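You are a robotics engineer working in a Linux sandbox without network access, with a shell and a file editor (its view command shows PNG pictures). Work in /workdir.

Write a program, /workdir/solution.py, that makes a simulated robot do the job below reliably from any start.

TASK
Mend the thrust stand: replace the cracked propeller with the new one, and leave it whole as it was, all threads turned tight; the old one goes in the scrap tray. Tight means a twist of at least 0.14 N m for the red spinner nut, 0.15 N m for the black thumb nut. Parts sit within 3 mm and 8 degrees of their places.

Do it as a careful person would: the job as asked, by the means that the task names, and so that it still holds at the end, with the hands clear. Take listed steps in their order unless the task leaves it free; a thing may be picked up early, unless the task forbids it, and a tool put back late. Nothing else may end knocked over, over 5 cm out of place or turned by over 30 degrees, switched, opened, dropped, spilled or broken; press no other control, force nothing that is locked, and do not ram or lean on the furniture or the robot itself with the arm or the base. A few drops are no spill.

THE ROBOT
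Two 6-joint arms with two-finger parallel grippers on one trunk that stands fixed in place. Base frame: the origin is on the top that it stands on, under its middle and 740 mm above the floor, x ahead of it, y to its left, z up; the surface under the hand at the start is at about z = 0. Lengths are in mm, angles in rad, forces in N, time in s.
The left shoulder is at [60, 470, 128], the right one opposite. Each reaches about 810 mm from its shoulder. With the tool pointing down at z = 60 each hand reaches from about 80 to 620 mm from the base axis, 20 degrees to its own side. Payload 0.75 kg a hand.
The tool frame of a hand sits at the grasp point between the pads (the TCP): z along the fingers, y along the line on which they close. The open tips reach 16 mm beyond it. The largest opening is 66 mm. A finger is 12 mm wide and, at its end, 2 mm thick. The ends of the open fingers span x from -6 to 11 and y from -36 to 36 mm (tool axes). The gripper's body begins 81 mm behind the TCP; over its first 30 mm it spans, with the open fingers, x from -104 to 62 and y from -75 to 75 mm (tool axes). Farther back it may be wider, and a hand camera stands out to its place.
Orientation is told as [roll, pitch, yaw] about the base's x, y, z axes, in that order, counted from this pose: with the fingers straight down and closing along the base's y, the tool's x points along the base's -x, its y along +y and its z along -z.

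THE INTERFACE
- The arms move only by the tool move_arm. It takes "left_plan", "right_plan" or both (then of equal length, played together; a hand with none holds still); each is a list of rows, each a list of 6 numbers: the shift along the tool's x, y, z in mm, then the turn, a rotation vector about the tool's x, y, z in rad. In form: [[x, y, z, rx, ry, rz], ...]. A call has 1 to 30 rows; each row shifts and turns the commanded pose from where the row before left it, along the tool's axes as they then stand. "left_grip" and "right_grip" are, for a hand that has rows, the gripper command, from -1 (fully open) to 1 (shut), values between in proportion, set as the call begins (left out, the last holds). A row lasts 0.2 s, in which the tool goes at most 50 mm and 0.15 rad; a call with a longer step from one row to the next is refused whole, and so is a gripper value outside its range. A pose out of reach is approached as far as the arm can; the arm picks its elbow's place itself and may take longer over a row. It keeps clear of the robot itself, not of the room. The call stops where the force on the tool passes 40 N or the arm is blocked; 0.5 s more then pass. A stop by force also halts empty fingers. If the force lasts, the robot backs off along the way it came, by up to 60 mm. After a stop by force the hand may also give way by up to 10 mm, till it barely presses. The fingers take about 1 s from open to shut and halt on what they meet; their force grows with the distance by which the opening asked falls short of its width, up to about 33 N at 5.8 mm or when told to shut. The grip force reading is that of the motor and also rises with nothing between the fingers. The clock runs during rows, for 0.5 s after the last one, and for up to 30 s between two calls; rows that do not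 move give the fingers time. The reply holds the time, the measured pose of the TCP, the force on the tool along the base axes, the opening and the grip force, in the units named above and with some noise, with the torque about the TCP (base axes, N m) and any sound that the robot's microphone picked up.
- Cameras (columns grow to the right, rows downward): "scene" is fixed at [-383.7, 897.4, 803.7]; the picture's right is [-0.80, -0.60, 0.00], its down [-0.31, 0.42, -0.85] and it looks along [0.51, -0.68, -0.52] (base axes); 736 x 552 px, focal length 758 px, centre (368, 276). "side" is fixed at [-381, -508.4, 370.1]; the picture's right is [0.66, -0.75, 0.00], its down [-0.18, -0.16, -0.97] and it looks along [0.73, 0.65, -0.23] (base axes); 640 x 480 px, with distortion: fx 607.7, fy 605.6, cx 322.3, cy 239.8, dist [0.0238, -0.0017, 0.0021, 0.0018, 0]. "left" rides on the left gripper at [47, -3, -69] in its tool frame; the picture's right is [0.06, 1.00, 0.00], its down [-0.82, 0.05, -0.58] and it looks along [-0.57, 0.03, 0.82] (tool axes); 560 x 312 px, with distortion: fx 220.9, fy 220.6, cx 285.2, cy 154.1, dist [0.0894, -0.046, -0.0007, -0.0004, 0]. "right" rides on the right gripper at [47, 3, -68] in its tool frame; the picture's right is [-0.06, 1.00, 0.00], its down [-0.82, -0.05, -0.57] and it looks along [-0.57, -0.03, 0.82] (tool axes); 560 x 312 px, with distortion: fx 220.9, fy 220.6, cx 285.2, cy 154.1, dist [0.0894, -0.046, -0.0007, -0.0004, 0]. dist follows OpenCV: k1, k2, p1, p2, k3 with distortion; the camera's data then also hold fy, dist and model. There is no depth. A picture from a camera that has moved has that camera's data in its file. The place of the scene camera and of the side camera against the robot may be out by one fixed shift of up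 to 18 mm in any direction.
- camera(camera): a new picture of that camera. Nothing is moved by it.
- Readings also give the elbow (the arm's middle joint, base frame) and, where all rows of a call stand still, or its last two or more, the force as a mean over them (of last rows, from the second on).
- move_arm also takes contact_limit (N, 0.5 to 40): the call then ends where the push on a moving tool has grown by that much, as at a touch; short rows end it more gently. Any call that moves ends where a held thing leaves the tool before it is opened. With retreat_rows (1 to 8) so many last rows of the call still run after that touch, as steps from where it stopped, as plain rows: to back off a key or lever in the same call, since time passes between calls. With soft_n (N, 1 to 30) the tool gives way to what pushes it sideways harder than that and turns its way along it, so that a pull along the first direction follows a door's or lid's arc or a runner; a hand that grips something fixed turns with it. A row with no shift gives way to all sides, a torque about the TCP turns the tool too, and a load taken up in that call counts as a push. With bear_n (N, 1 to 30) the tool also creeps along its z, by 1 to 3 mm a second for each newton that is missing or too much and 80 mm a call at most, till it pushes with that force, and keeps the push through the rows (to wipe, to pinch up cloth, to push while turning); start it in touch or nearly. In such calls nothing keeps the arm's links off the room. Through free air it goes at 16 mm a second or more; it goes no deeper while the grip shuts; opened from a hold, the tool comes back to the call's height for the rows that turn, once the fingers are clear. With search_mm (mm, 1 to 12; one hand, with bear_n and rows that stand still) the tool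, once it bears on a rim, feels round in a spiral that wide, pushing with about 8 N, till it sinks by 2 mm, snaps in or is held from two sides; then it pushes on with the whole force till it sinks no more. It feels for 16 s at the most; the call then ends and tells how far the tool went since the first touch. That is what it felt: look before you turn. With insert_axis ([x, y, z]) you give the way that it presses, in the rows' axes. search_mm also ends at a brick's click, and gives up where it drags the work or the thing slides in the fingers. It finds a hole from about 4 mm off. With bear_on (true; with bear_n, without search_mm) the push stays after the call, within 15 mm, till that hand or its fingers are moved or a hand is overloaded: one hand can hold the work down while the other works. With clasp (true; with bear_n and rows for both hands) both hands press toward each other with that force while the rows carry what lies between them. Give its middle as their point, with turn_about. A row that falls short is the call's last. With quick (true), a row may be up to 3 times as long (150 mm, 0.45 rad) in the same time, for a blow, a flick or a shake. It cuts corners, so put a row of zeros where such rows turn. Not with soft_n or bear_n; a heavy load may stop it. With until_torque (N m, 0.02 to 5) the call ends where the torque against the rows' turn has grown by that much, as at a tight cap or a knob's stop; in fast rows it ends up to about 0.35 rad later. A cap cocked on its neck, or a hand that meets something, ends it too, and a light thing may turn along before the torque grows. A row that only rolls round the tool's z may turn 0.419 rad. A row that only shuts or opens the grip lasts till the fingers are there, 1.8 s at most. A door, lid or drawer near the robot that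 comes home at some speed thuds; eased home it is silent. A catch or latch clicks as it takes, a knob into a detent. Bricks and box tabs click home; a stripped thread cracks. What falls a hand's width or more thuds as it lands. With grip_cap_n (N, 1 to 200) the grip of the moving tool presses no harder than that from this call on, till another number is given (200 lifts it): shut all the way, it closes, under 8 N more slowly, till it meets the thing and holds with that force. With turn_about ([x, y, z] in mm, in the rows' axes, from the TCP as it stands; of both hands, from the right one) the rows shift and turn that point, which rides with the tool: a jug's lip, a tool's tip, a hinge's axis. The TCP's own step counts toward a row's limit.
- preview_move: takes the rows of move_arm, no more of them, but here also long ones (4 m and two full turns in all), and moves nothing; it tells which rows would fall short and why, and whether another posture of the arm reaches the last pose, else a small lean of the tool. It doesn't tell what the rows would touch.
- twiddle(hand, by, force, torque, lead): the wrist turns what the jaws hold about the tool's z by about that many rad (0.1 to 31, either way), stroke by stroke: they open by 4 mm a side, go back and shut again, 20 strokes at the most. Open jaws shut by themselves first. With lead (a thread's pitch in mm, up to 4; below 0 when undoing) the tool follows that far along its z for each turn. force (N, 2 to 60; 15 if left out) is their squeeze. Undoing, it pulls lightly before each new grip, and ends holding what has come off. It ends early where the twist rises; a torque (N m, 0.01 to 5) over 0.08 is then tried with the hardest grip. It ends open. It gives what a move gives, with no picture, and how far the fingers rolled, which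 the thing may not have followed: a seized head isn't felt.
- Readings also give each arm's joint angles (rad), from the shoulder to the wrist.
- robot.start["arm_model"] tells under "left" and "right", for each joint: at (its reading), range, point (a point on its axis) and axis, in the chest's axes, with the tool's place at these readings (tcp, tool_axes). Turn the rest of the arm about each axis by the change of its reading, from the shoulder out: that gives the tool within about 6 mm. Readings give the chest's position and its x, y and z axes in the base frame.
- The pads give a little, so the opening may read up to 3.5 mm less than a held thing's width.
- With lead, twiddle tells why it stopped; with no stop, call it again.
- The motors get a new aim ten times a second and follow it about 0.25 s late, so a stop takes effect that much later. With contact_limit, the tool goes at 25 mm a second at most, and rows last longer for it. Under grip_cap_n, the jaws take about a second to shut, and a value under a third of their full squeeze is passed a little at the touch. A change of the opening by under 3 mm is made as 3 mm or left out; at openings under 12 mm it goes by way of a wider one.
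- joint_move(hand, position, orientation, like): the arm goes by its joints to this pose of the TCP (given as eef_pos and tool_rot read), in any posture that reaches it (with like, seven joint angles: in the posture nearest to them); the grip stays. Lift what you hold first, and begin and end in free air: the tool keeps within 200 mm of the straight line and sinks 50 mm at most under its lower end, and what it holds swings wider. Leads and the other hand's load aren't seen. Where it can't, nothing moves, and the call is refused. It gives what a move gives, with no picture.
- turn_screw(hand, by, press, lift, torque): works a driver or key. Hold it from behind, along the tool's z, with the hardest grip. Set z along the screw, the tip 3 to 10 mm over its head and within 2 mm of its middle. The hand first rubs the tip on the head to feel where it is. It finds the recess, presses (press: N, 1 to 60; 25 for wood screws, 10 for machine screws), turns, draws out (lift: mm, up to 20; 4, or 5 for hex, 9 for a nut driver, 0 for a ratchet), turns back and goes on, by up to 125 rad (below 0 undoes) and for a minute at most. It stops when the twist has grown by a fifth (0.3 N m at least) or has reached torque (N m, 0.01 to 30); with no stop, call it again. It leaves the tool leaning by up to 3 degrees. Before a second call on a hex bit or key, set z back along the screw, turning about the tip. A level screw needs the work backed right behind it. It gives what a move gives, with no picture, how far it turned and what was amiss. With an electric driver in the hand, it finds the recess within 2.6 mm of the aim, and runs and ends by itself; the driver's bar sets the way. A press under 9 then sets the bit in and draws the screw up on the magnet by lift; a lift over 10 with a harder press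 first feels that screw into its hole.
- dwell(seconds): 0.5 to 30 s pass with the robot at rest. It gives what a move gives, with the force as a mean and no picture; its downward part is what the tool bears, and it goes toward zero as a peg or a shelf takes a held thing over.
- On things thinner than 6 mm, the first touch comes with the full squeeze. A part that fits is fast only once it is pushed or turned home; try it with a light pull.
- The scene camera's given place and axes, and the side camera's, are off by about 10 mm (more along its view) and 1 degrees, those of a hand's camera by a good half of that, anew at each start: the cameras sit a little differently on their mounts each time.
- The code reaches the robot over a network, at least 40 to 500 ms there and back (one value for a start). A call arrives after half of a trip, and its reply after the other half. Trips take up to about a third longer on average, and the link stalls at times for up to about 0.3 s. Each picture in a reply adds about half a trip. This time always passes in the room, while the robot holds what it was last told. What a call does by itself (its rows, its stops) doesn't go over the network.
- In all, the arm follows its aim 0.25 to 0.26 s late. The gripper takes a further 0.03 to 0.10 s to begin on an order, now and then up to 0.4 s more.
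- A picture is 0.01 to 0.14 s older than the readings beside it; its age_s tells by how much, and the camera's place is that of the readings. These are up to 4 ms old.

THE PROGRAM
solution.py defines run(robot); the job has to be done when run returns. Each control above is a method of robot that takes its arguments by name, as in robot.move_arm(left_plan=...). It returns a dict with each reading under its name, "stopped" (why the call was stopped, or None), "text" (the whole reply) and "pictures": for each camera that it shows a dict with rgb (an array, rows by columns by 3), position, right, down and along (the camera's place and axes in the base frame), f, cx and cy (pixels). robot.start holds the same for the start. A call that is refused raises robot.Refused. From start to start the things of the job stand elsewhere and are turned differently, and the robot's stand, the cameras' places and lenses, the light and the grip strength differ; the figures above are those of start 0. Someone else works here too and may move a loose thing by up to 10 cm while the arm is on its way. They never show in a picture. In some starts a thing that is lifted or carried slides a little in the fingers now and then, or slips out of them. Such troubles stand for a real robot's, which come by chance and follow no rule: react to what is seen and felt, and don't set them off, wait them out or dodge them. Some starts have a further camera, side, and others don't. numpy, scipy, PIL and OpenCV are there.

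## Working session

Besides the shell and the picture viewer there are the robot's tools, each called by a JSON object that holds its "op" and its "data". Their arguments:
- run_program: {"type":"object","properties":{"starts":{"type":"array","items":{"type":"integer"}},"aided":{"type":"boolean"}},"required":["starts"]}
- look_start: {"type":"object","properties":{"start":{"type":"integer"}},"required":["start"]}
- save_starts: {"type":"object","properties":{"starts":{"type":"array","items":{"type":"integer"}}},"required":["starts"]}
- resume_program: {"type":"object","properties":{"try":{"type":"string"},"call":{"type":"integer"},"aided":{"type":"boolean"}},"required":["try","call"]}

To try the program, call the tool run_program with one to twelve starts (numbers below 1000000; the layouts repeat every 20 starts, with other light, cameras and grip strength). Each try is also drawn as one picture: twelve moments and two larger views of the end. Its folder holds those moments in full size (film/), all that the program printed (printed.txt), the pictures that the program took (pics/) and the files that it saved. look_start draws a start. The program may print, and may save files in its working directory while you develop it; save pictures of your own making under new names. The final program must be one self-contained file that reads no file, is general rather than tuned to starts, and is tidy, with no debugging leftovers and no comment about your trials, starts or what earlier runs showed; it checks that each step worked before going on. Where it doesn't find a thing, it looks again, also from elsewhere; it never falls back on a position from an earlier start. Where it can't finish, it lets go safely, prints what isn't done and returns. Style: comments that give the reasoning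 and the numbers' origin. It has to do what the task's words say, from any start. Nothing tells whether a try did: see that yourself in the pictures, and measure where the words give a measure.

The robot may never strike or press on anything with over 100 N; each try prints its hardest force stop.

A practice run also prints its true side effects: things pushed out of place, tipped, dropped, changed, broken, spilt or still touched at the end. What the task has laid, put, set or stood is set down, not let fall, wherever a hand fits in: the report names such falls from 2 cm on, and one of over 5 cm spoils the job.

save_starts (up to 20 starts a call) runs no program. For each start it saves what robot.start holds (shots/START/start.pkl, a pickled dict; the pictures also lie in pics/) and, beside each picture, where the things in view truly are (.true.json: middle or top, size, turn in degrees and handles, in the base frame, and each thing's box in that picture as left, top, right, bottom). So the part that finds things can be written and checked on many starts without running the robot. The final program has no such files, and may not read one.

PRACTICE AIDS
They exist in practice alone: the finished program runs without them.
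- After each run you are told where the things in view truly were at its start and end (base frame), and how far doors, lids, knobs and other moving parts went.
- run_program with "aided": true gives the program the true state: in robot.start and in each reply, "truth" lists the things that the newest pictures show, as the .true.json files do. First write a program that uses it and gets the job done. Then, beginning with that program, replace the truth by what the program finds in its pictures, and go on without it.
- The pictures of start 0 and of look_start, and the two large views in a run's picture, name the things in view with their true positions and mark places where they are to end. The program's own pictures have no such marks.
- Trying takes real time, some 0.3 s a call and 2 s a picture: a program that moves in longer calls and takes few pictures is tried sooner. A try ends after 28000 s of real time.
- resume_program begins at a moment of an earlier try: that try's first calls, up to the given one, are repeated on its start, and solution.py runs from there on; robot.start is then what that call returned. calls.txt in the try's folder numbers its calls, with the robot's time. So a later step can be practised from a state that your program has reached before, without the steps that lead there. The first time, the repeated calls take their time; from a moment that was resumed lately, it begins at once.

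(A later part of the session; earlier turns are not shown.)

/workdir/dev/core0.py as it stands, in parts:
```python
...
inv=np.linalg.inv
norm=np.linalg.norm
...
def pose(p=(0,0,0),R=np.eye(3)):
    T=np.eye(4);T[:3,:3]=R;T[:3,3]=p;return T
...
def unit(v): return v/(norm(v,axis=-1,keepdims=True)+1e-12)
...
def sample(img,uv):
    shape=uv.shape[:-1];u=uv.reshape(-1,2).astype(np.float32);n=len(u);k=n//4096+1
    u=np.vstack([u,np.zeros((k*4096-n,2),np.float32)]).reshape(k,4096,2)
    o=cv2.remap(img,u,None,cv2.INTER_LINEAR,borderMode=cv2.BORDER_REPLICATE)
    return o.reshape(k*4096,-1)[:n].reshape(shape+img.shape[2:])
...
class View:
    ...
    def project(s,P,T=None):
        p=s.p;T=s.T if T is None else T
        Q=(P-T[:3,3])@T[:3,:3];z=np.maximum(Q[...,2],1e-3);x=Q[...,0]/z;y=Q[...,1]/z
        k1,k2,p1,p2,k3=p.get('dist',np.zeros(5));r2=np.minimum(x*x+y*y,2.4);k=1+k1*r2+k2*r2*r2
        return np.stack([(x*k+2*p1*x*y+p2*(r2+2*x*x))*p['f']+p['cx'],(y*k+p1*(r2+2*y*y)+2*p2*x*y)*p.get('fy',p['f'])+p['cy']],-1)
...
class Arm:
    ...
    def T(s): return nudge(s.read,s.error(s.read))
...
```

View /tmp/m1.png

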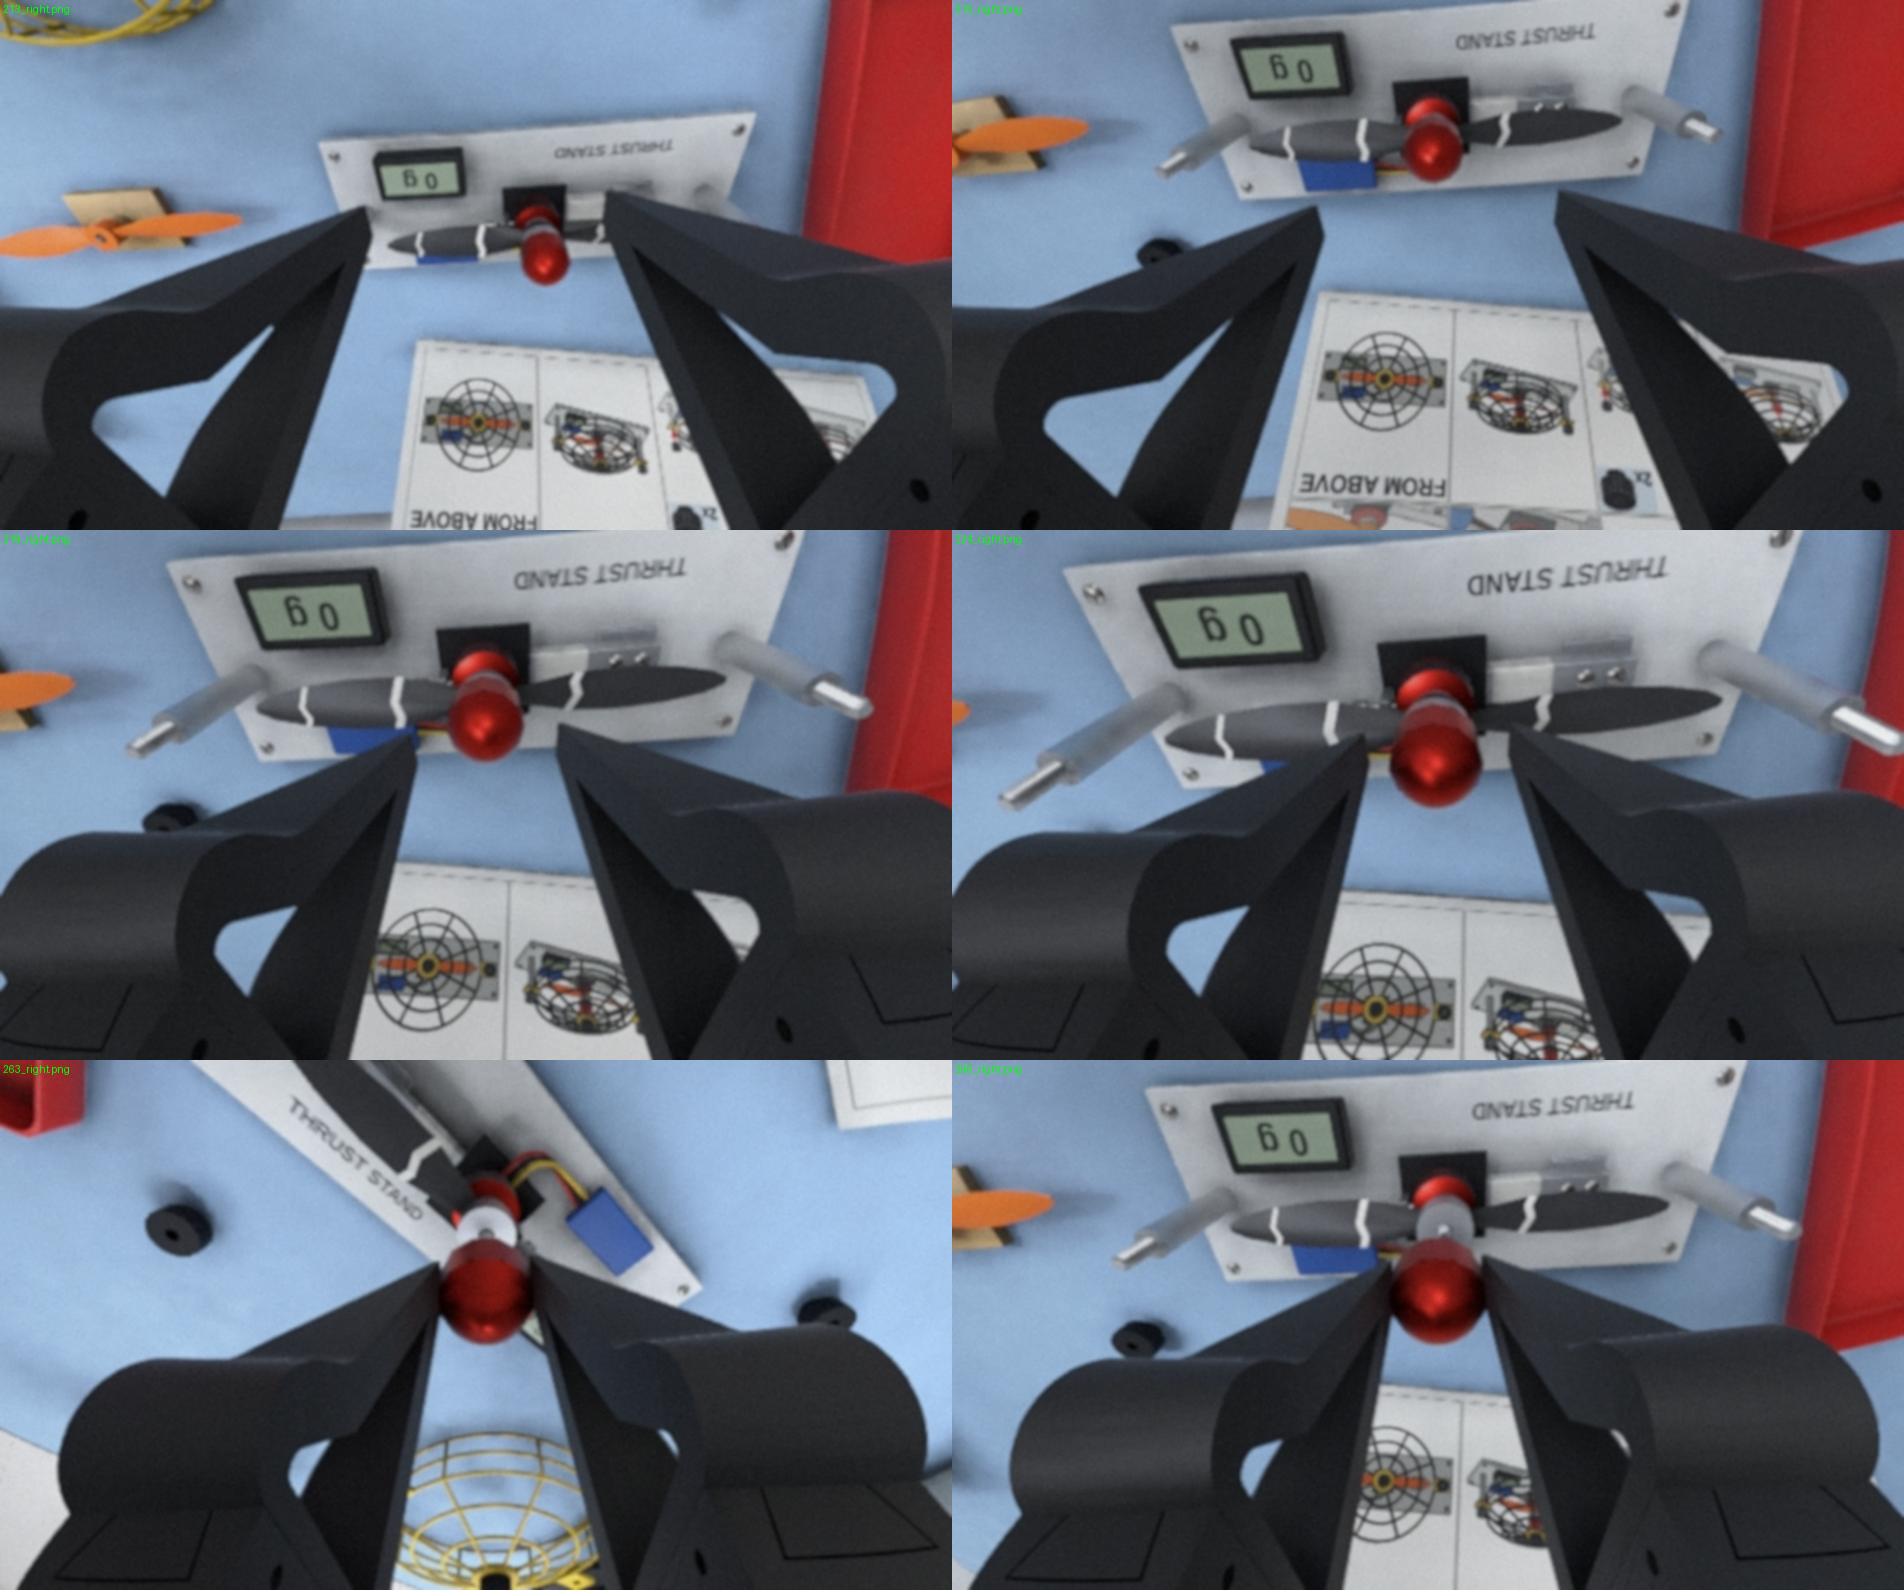

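View /tmp/m2.png

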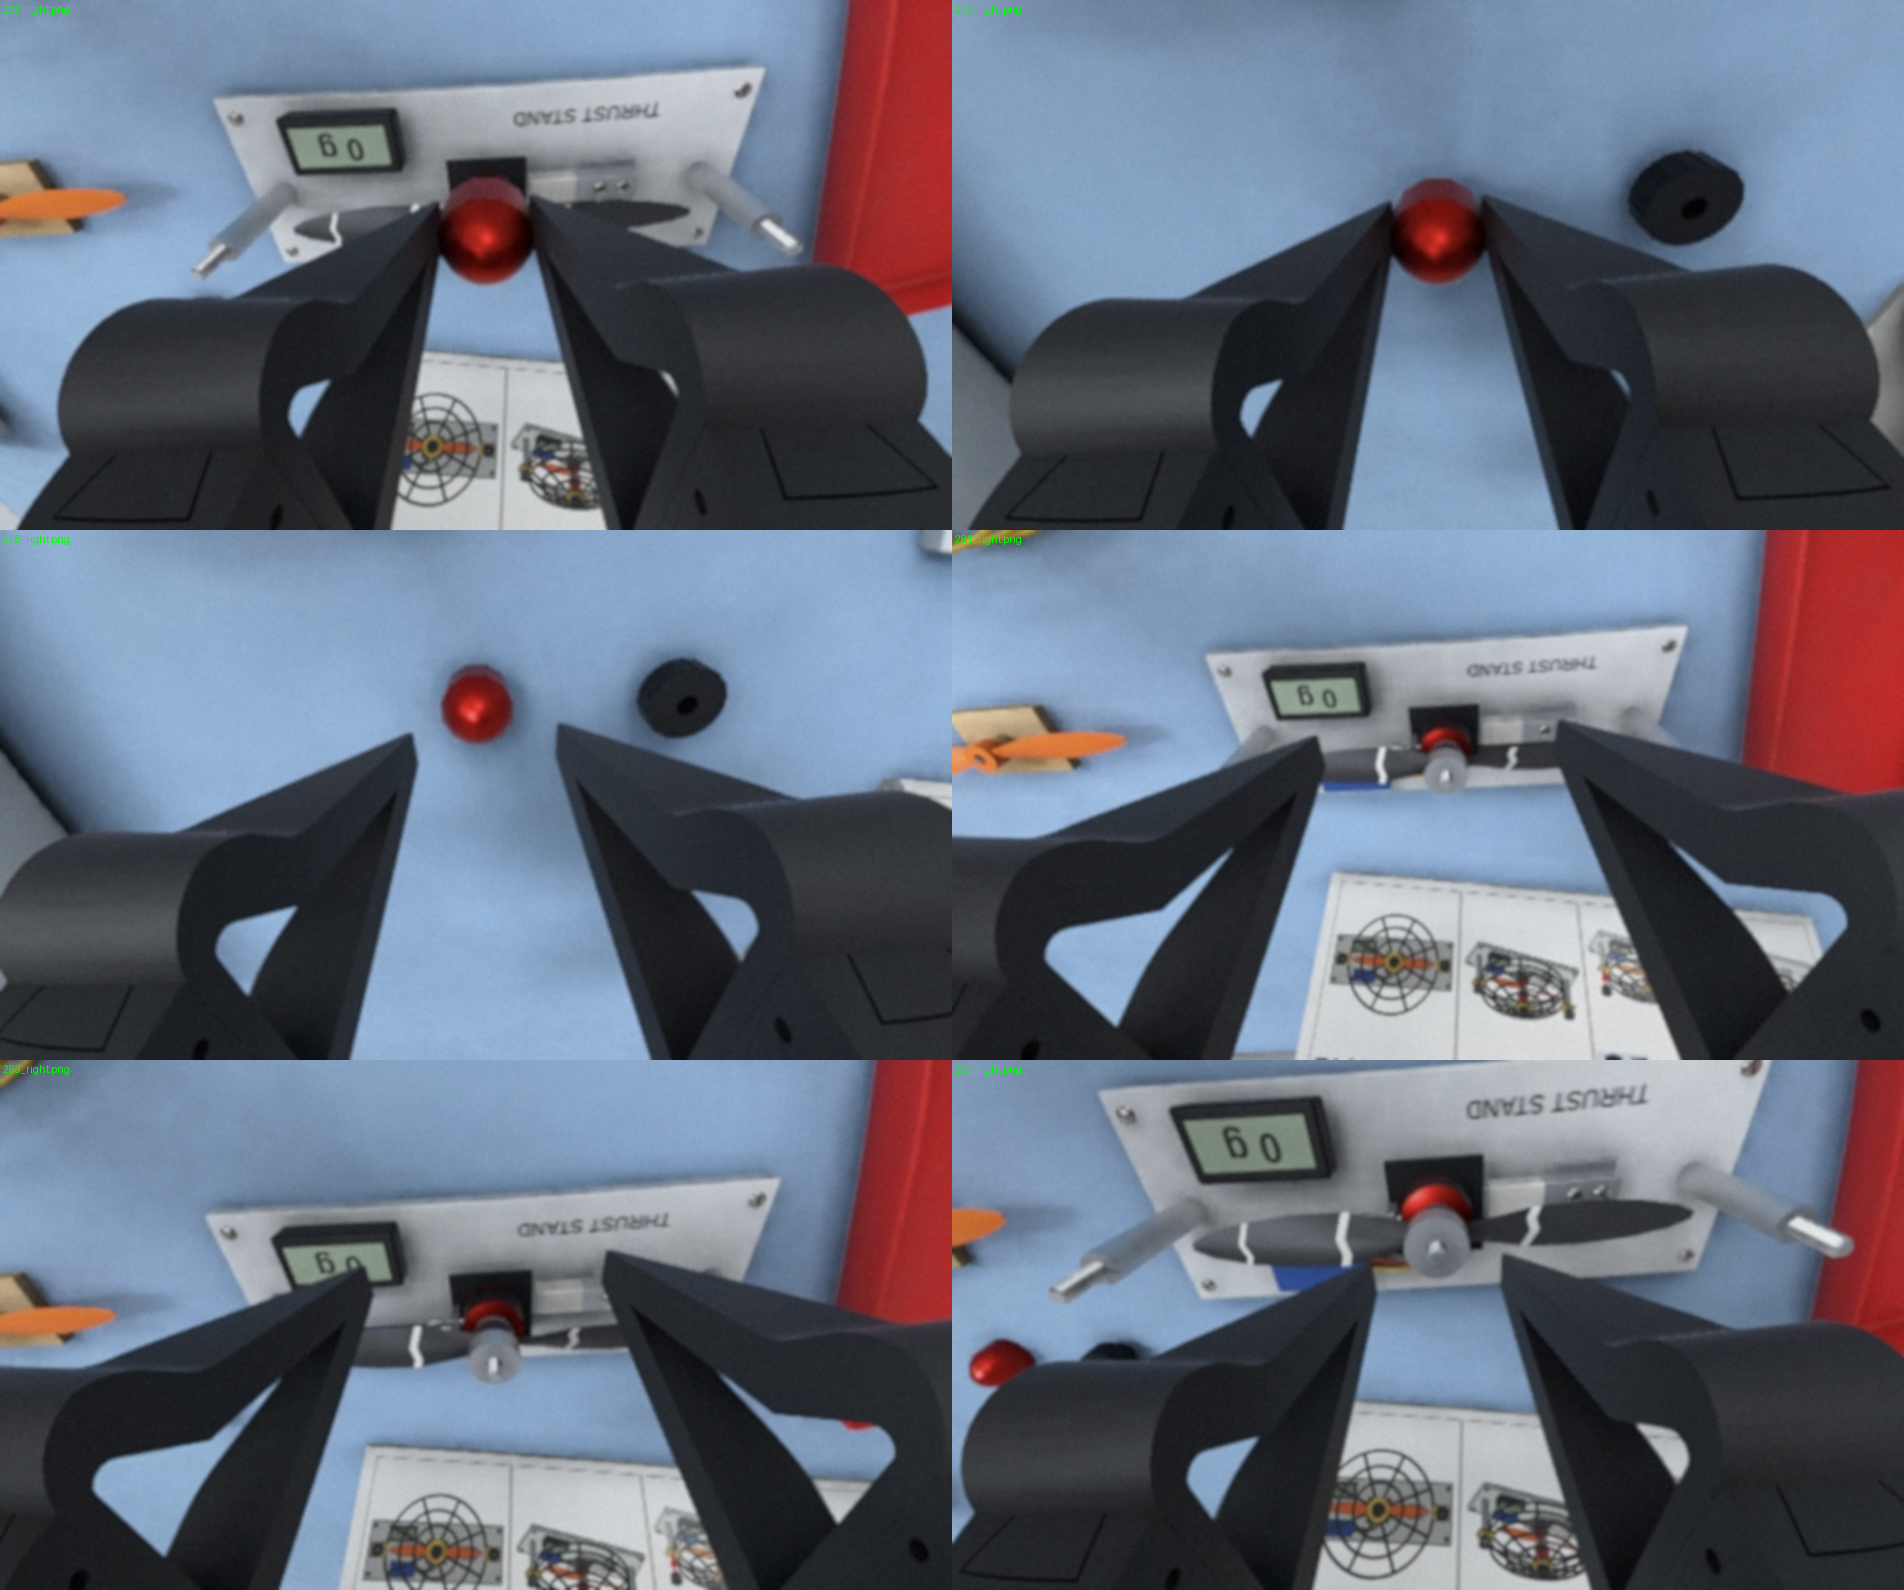

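View /tmp/m.png

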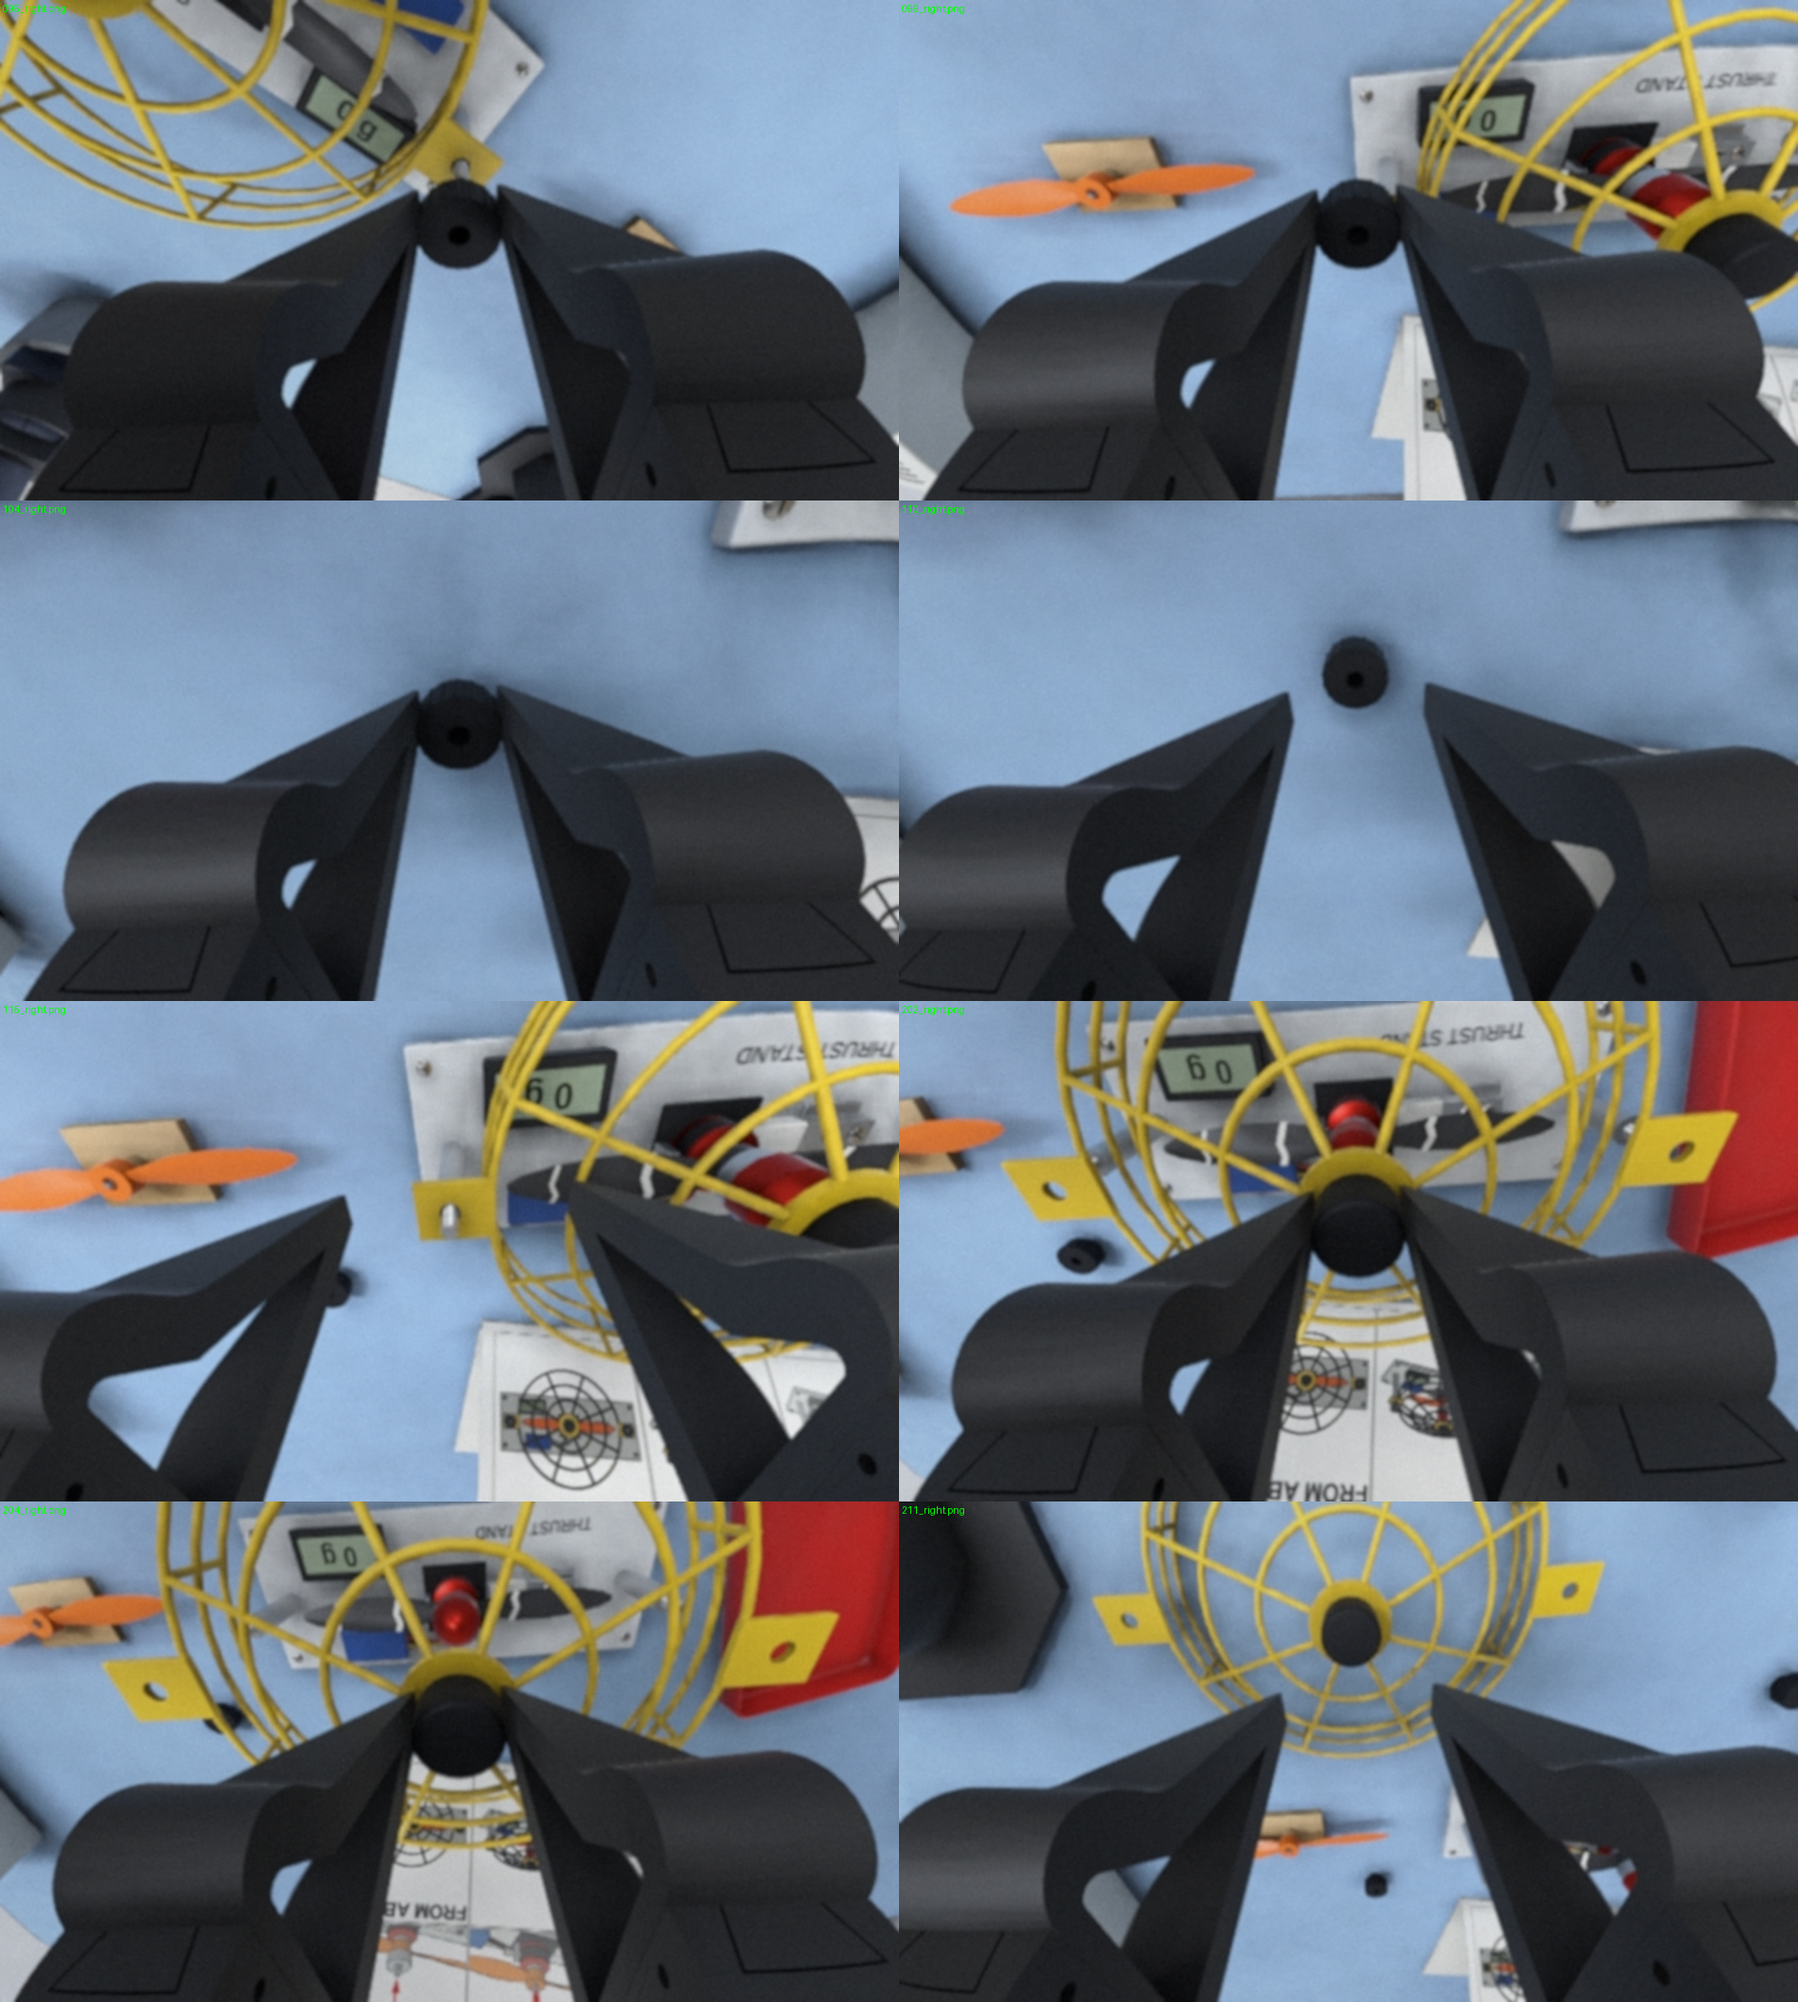

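```bash
cd /workdir/dev; cat > rect.py <<'E'
import sys;from core0 import *
L=pickle.load(open('../runs/009_start24/log.pkl','rb'))[0]
S=pose([315,0,0])
def rect(l,z,x0=-70,x1=70,y0=-150,y1=150,k=6):
    v=View(l['p']);X,Y=np.mgrid[x0:x1:1/k,y0:y1:1/k];P=np.stack([X,Y,0*X+z],-1)
    im=sample(v.rgb,v.project(P,inv(S)@l['T'])).copy()
    for x in range(x0,x1,10):
        for y in range(y0,y1,10): cv2.circle(im,((y-y0)*k,(x-x0)*k),2 if x%50==0 and y%50==0 else 1,(0,255,0) if x and y else (255,0,255),-1)
    return im
cv2.imwrite('/tmp/m.png',np.vstack([rect(L[40],6),rect(L[56],16)])[...,::-1])
for t in L[56]['truth']: print(t)
E
python3 rect.py
```

```text
{'name': 'new propeller', 'centre': [315.0, -275.0, 23.0], 'size': [178.0, 18.0, 10.0], 'yaw': -86.0, 'tilt': 0, 'foot_top_z': [18.0, 28.0]}
{'name': 'propeller washer', 'centre': [315.0, 0.0, 65.0], 'size': [22.0, 22.0, 9.0], 'yaw': -90.0, 'tilt': 0, 'foot_top_z': [60.0, 69.0]}
{'name': 'yellow wire guard', 'centre': [111.0, -210.0, 41.0], 'size': [250.0, 199.0, 84.0], 'yaw': -89.0, 'tilt': 0, 'foot_top_z': [-1.0, 83.0]}
{'name': 'red spinner nut', 'centre': [399.0, -267.0, 13.0], 'size': [26.0, 26.0, 25.0], 'yaw': -139.0, 'tilt': 0, 'foot_top_z': [0.0, 25.0]}
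{'name': 'black thumb nut', 'centre': [192.0, 96.0, 9.0], 'size': [24.0, 24.0, 18.0], 'yaw': -3.0, 'tilt': 0, 'foot_top_z': [0.0, 18.0]}
{'name': 'black thumb nut', 'centre': [401.0, -198.0, 9.0], 'size': [24.0, 24.0, 18.0], 'yaw': -141.0, 'tilt': 0, 'foot_top_z': [0.0, 18.0]}
{'name': 'cracked propeller', 'centre': [315.0, 0.0, 55.0], 'size': [178.0, 18.0, 10.0], 'yaw': -90.0, 'tilt': 0, 'foot_top_z': [50.0, 60.0]}
{'name': 'scrap', 'top': [297.0, 233.0, 4.0], 'size': [224.0, 104.0], 'yaw': -164.0}
{'name': 'scrap tray', 'centre': [297.0, 233.0, 14.0], 'size': [230.0, 110.0, 28.0], 'yaw': -164.0, 'tilt': 0, 'foot_top_z': [0.0, 28.0]}
{'name': 'thrust stand leaflet', 'centre': [578.0, 90.0, 133.0], 'size': [420.0, 193.0, 265.0], 'yaw': -100.0, 'tilt': 0, 'foot_top_z': [0.0, 265.0]}
```

View /tmp/m.png

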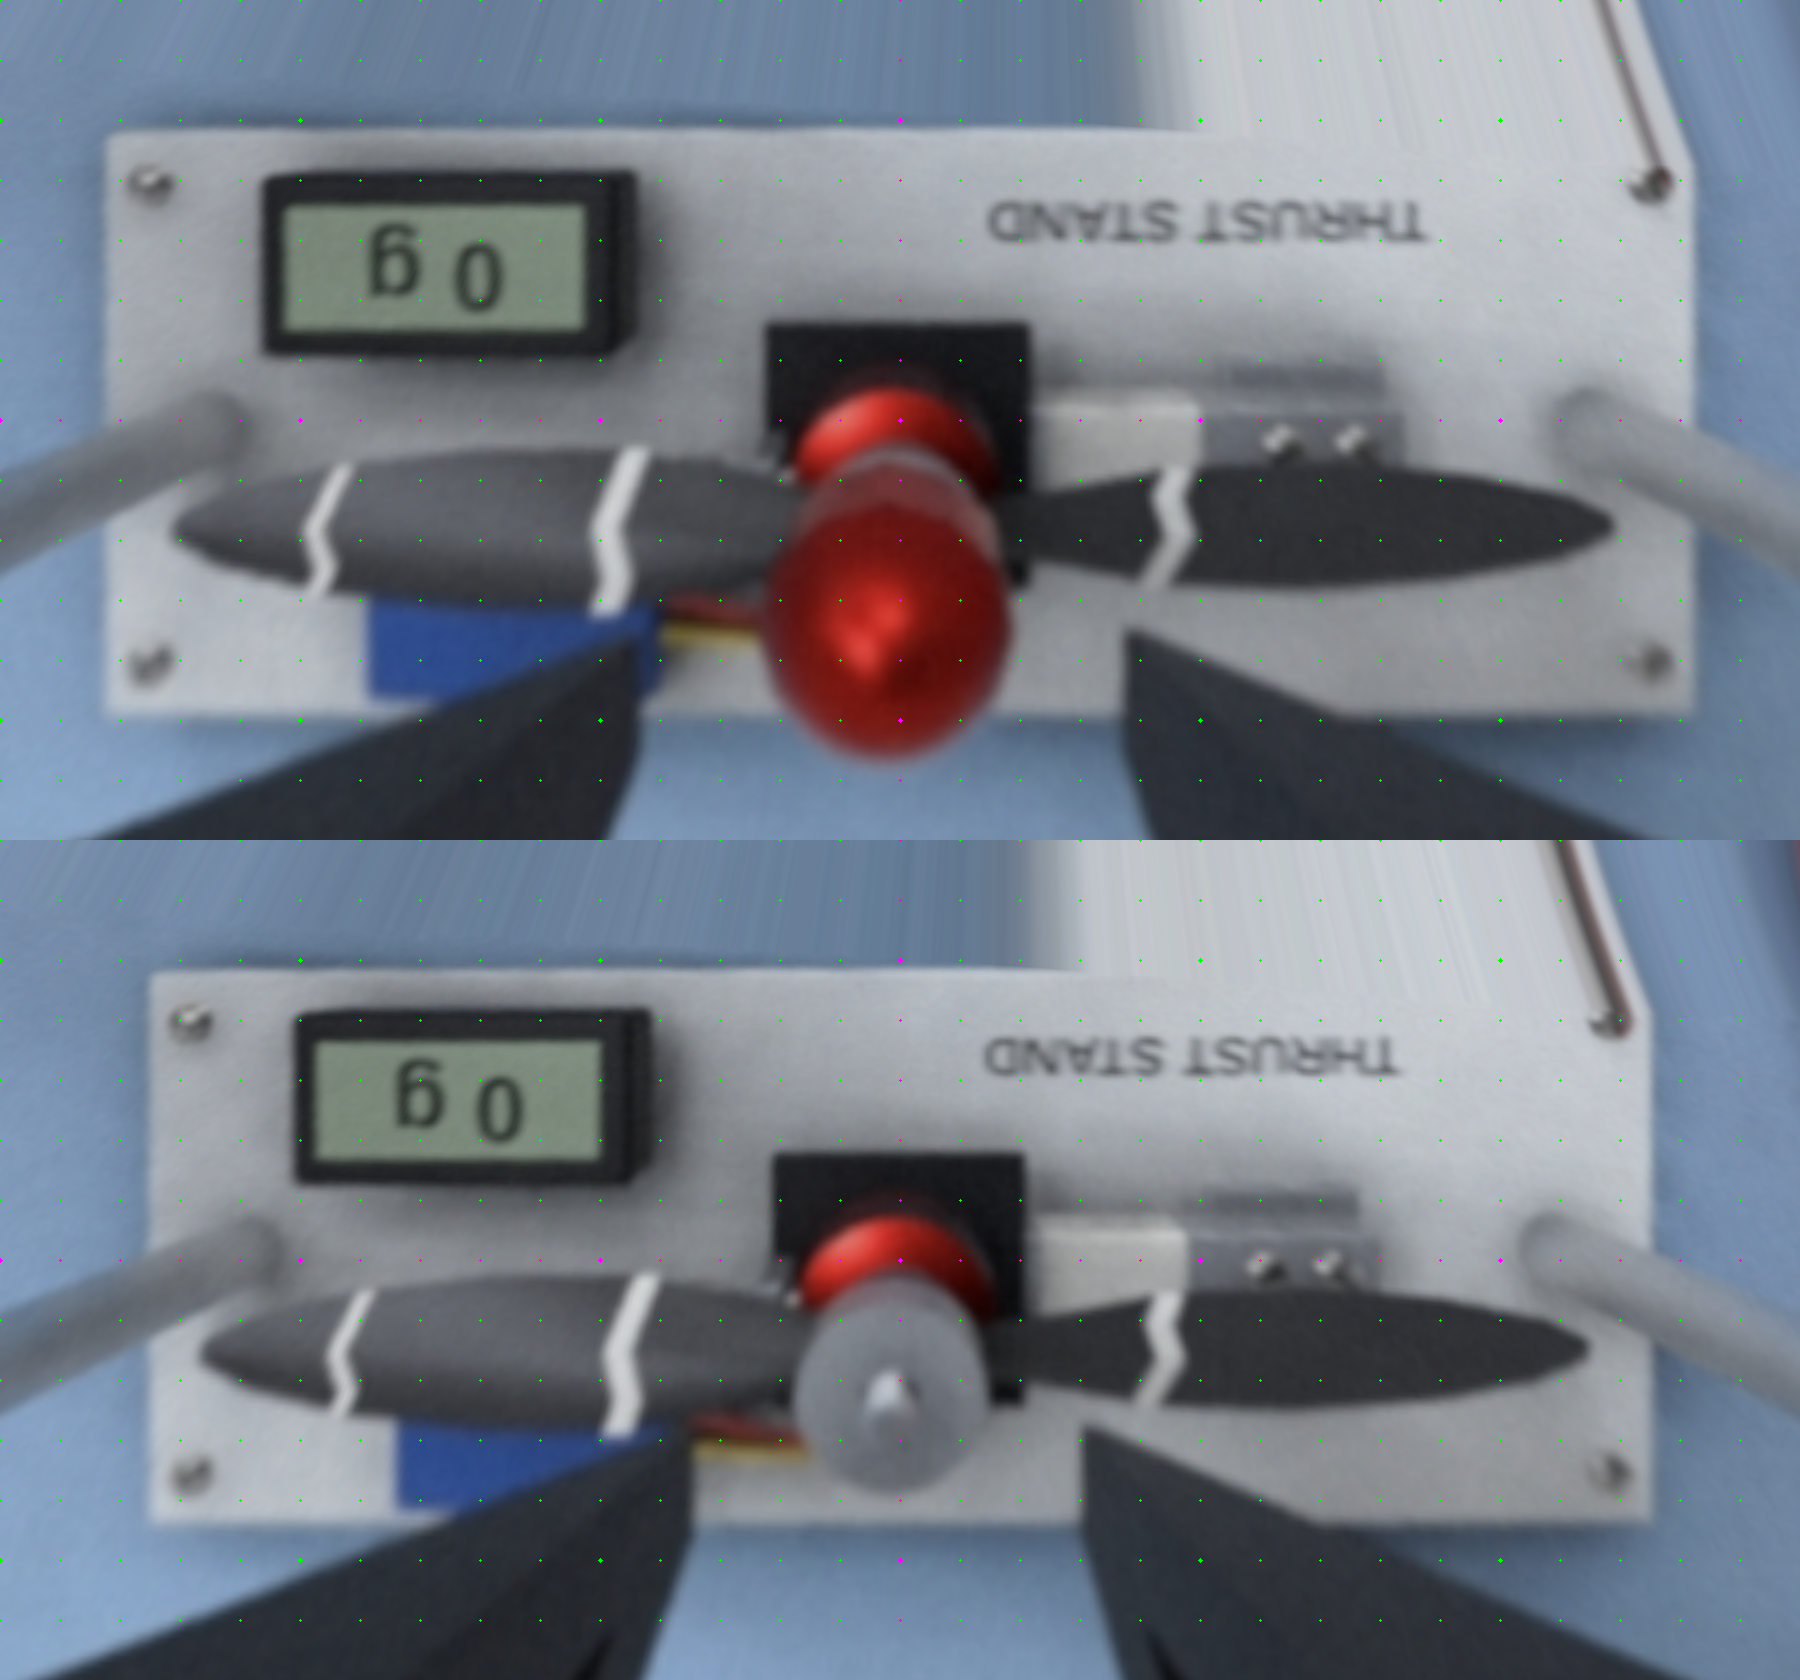

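```bash
cd /workdir/dev; cat > vis1.py <<'E'
def box(x0,x1,y0,y1,z0,z1): return np.array([[x,y,z] for x in(x0,x1) for y in(y0,y1) for z in(z0,z1)],float)
def lathe(*profile,at=(0,0),n=24):
    a=np.arange(n)*2*np.pi/n
    return np.vstack([np.c_[at[0]+r*np.cos(a),at[1]+r*np.sin(a),z+0*a] for r,z in profile])
def outline(V,T,step):
    "points and tangents along the silhouette of convex V seen from camera pose T"
    rays=V-T[:3,3];z=unit(unit(rays).mean(0));y=unit(np.cross(z,T[:3,0]));x=np.cross(y,z)
    flat=rays@np.c_[x,y]/np.maximum(rays@z,1)[:,None]
    K=V[cv2.convexHull((flat*1000).astype(np.float32),returnPoints=False)[:,0]];D=np.roll(K,-1,0)-K
    s=np.r_[0,np.cumsum(norm(D,axis=1))];t=np.arange(step/2,s[-1],step);i=np.searchsorted(s,t)-1
    return K[i]+unit(D[i])*(t-s[i])[:,None],unit(D[i])
DARK=np.array([1,1,1])/3;PALE=np.array([-1.,0,1]);RED=np.array([-1.,1,0])
def finger_mask(v,mount,w):
    m=np.zeros(v.rgb.shape[:2],np.uint8)
    for sg in(1,-1):
        K=np.array([[10,0,17],[-2,-1,17],[-25,4,-45],[-25,60,-45],[22,70,-36],[22,22,-36]],float)
        cv2.fillPoly(m,[v.project((K+[0,w/2,0])*[1,sg,1],mount).round().astype(np.int32)],1)
    return m
def draw(v,T,shapes,k=2,im=None,col=(0,255,0)):
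    if im is None: im=cv2.resize(v.rgb,None,fx=k,fy=k,interpolation=cv2.INTER_CUBIC)
    for sh in shapes:
        P,Tn=outline(sh[0],T,sh[2])
        for u in v.project(P,T): cv2.circle(im,tuple((((u+.5)*k-.5)*8).round().clip(-1e5,1e5).astype(int)),5,col,-1,cv2.LINE_AA,3)
    return im
def sheet(ims,cols=2,out='/tmp/m.png'):
    ims=list(ims)
    while len(ims)%cols: ims.append(ims[0]*0)
    cv2.imwrite(out,np.vstack([np.hstack(ims[i:i+cols]) for i in range(0,len(ims),cols)])[...,::-1])
E
cat > ba_stand.py <<'E'
from core0 import *
exec(open('vis1.py').read())
L=pickle.load(open('../runs/009_start24/log.pkl','rb'))[0]
S=pose([315,0,0])
p0=np.array([-48,48,132,6, -41,-13,-101,-47,16, -37,-17,-98,-50, 19,20,24, 16,38,-78,-40,14, 6,72,3,84.])
def shapes(p):
    o=[(box(p[0],p[1],-p[2],p[2],0,p[3]),PALE,4),(box(*p[4:8],p[3],p[8]),DARK,3),(box(*p[9:13],p[8],p[8]),-DARK,3),(box(-p[13],p[13],-p[13],p[13],p[14],p[15]),DARK,3),(box(*p[16:20],p[3],p[20]),np.array([1.,0,0]),3)]
    for y in(-112,112): o+=[(lathe((p[21],6),(p[21],p[22]),at=(0,y)),PALE,3),(lathe((p[23],p[22]),(p[23],p[24]),at=(0,y)),PALE,2)]
    return o
if __name__=='__main__':
  ims=[]
  for i in(15,31,38,41,49,56):
    l=L[i];v=View(l['p']);im=draw(v,inv(S)@l['T'],shapes(p0));m=finger_mask(v,l['mount'],l['w']);im[...,0]|=cv2.resize(m,None,fx=2,fy=2)*64;ims.append(im)
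  sheet(ims)
E
python3 ba_stand.py
```

```text
(no output)
```

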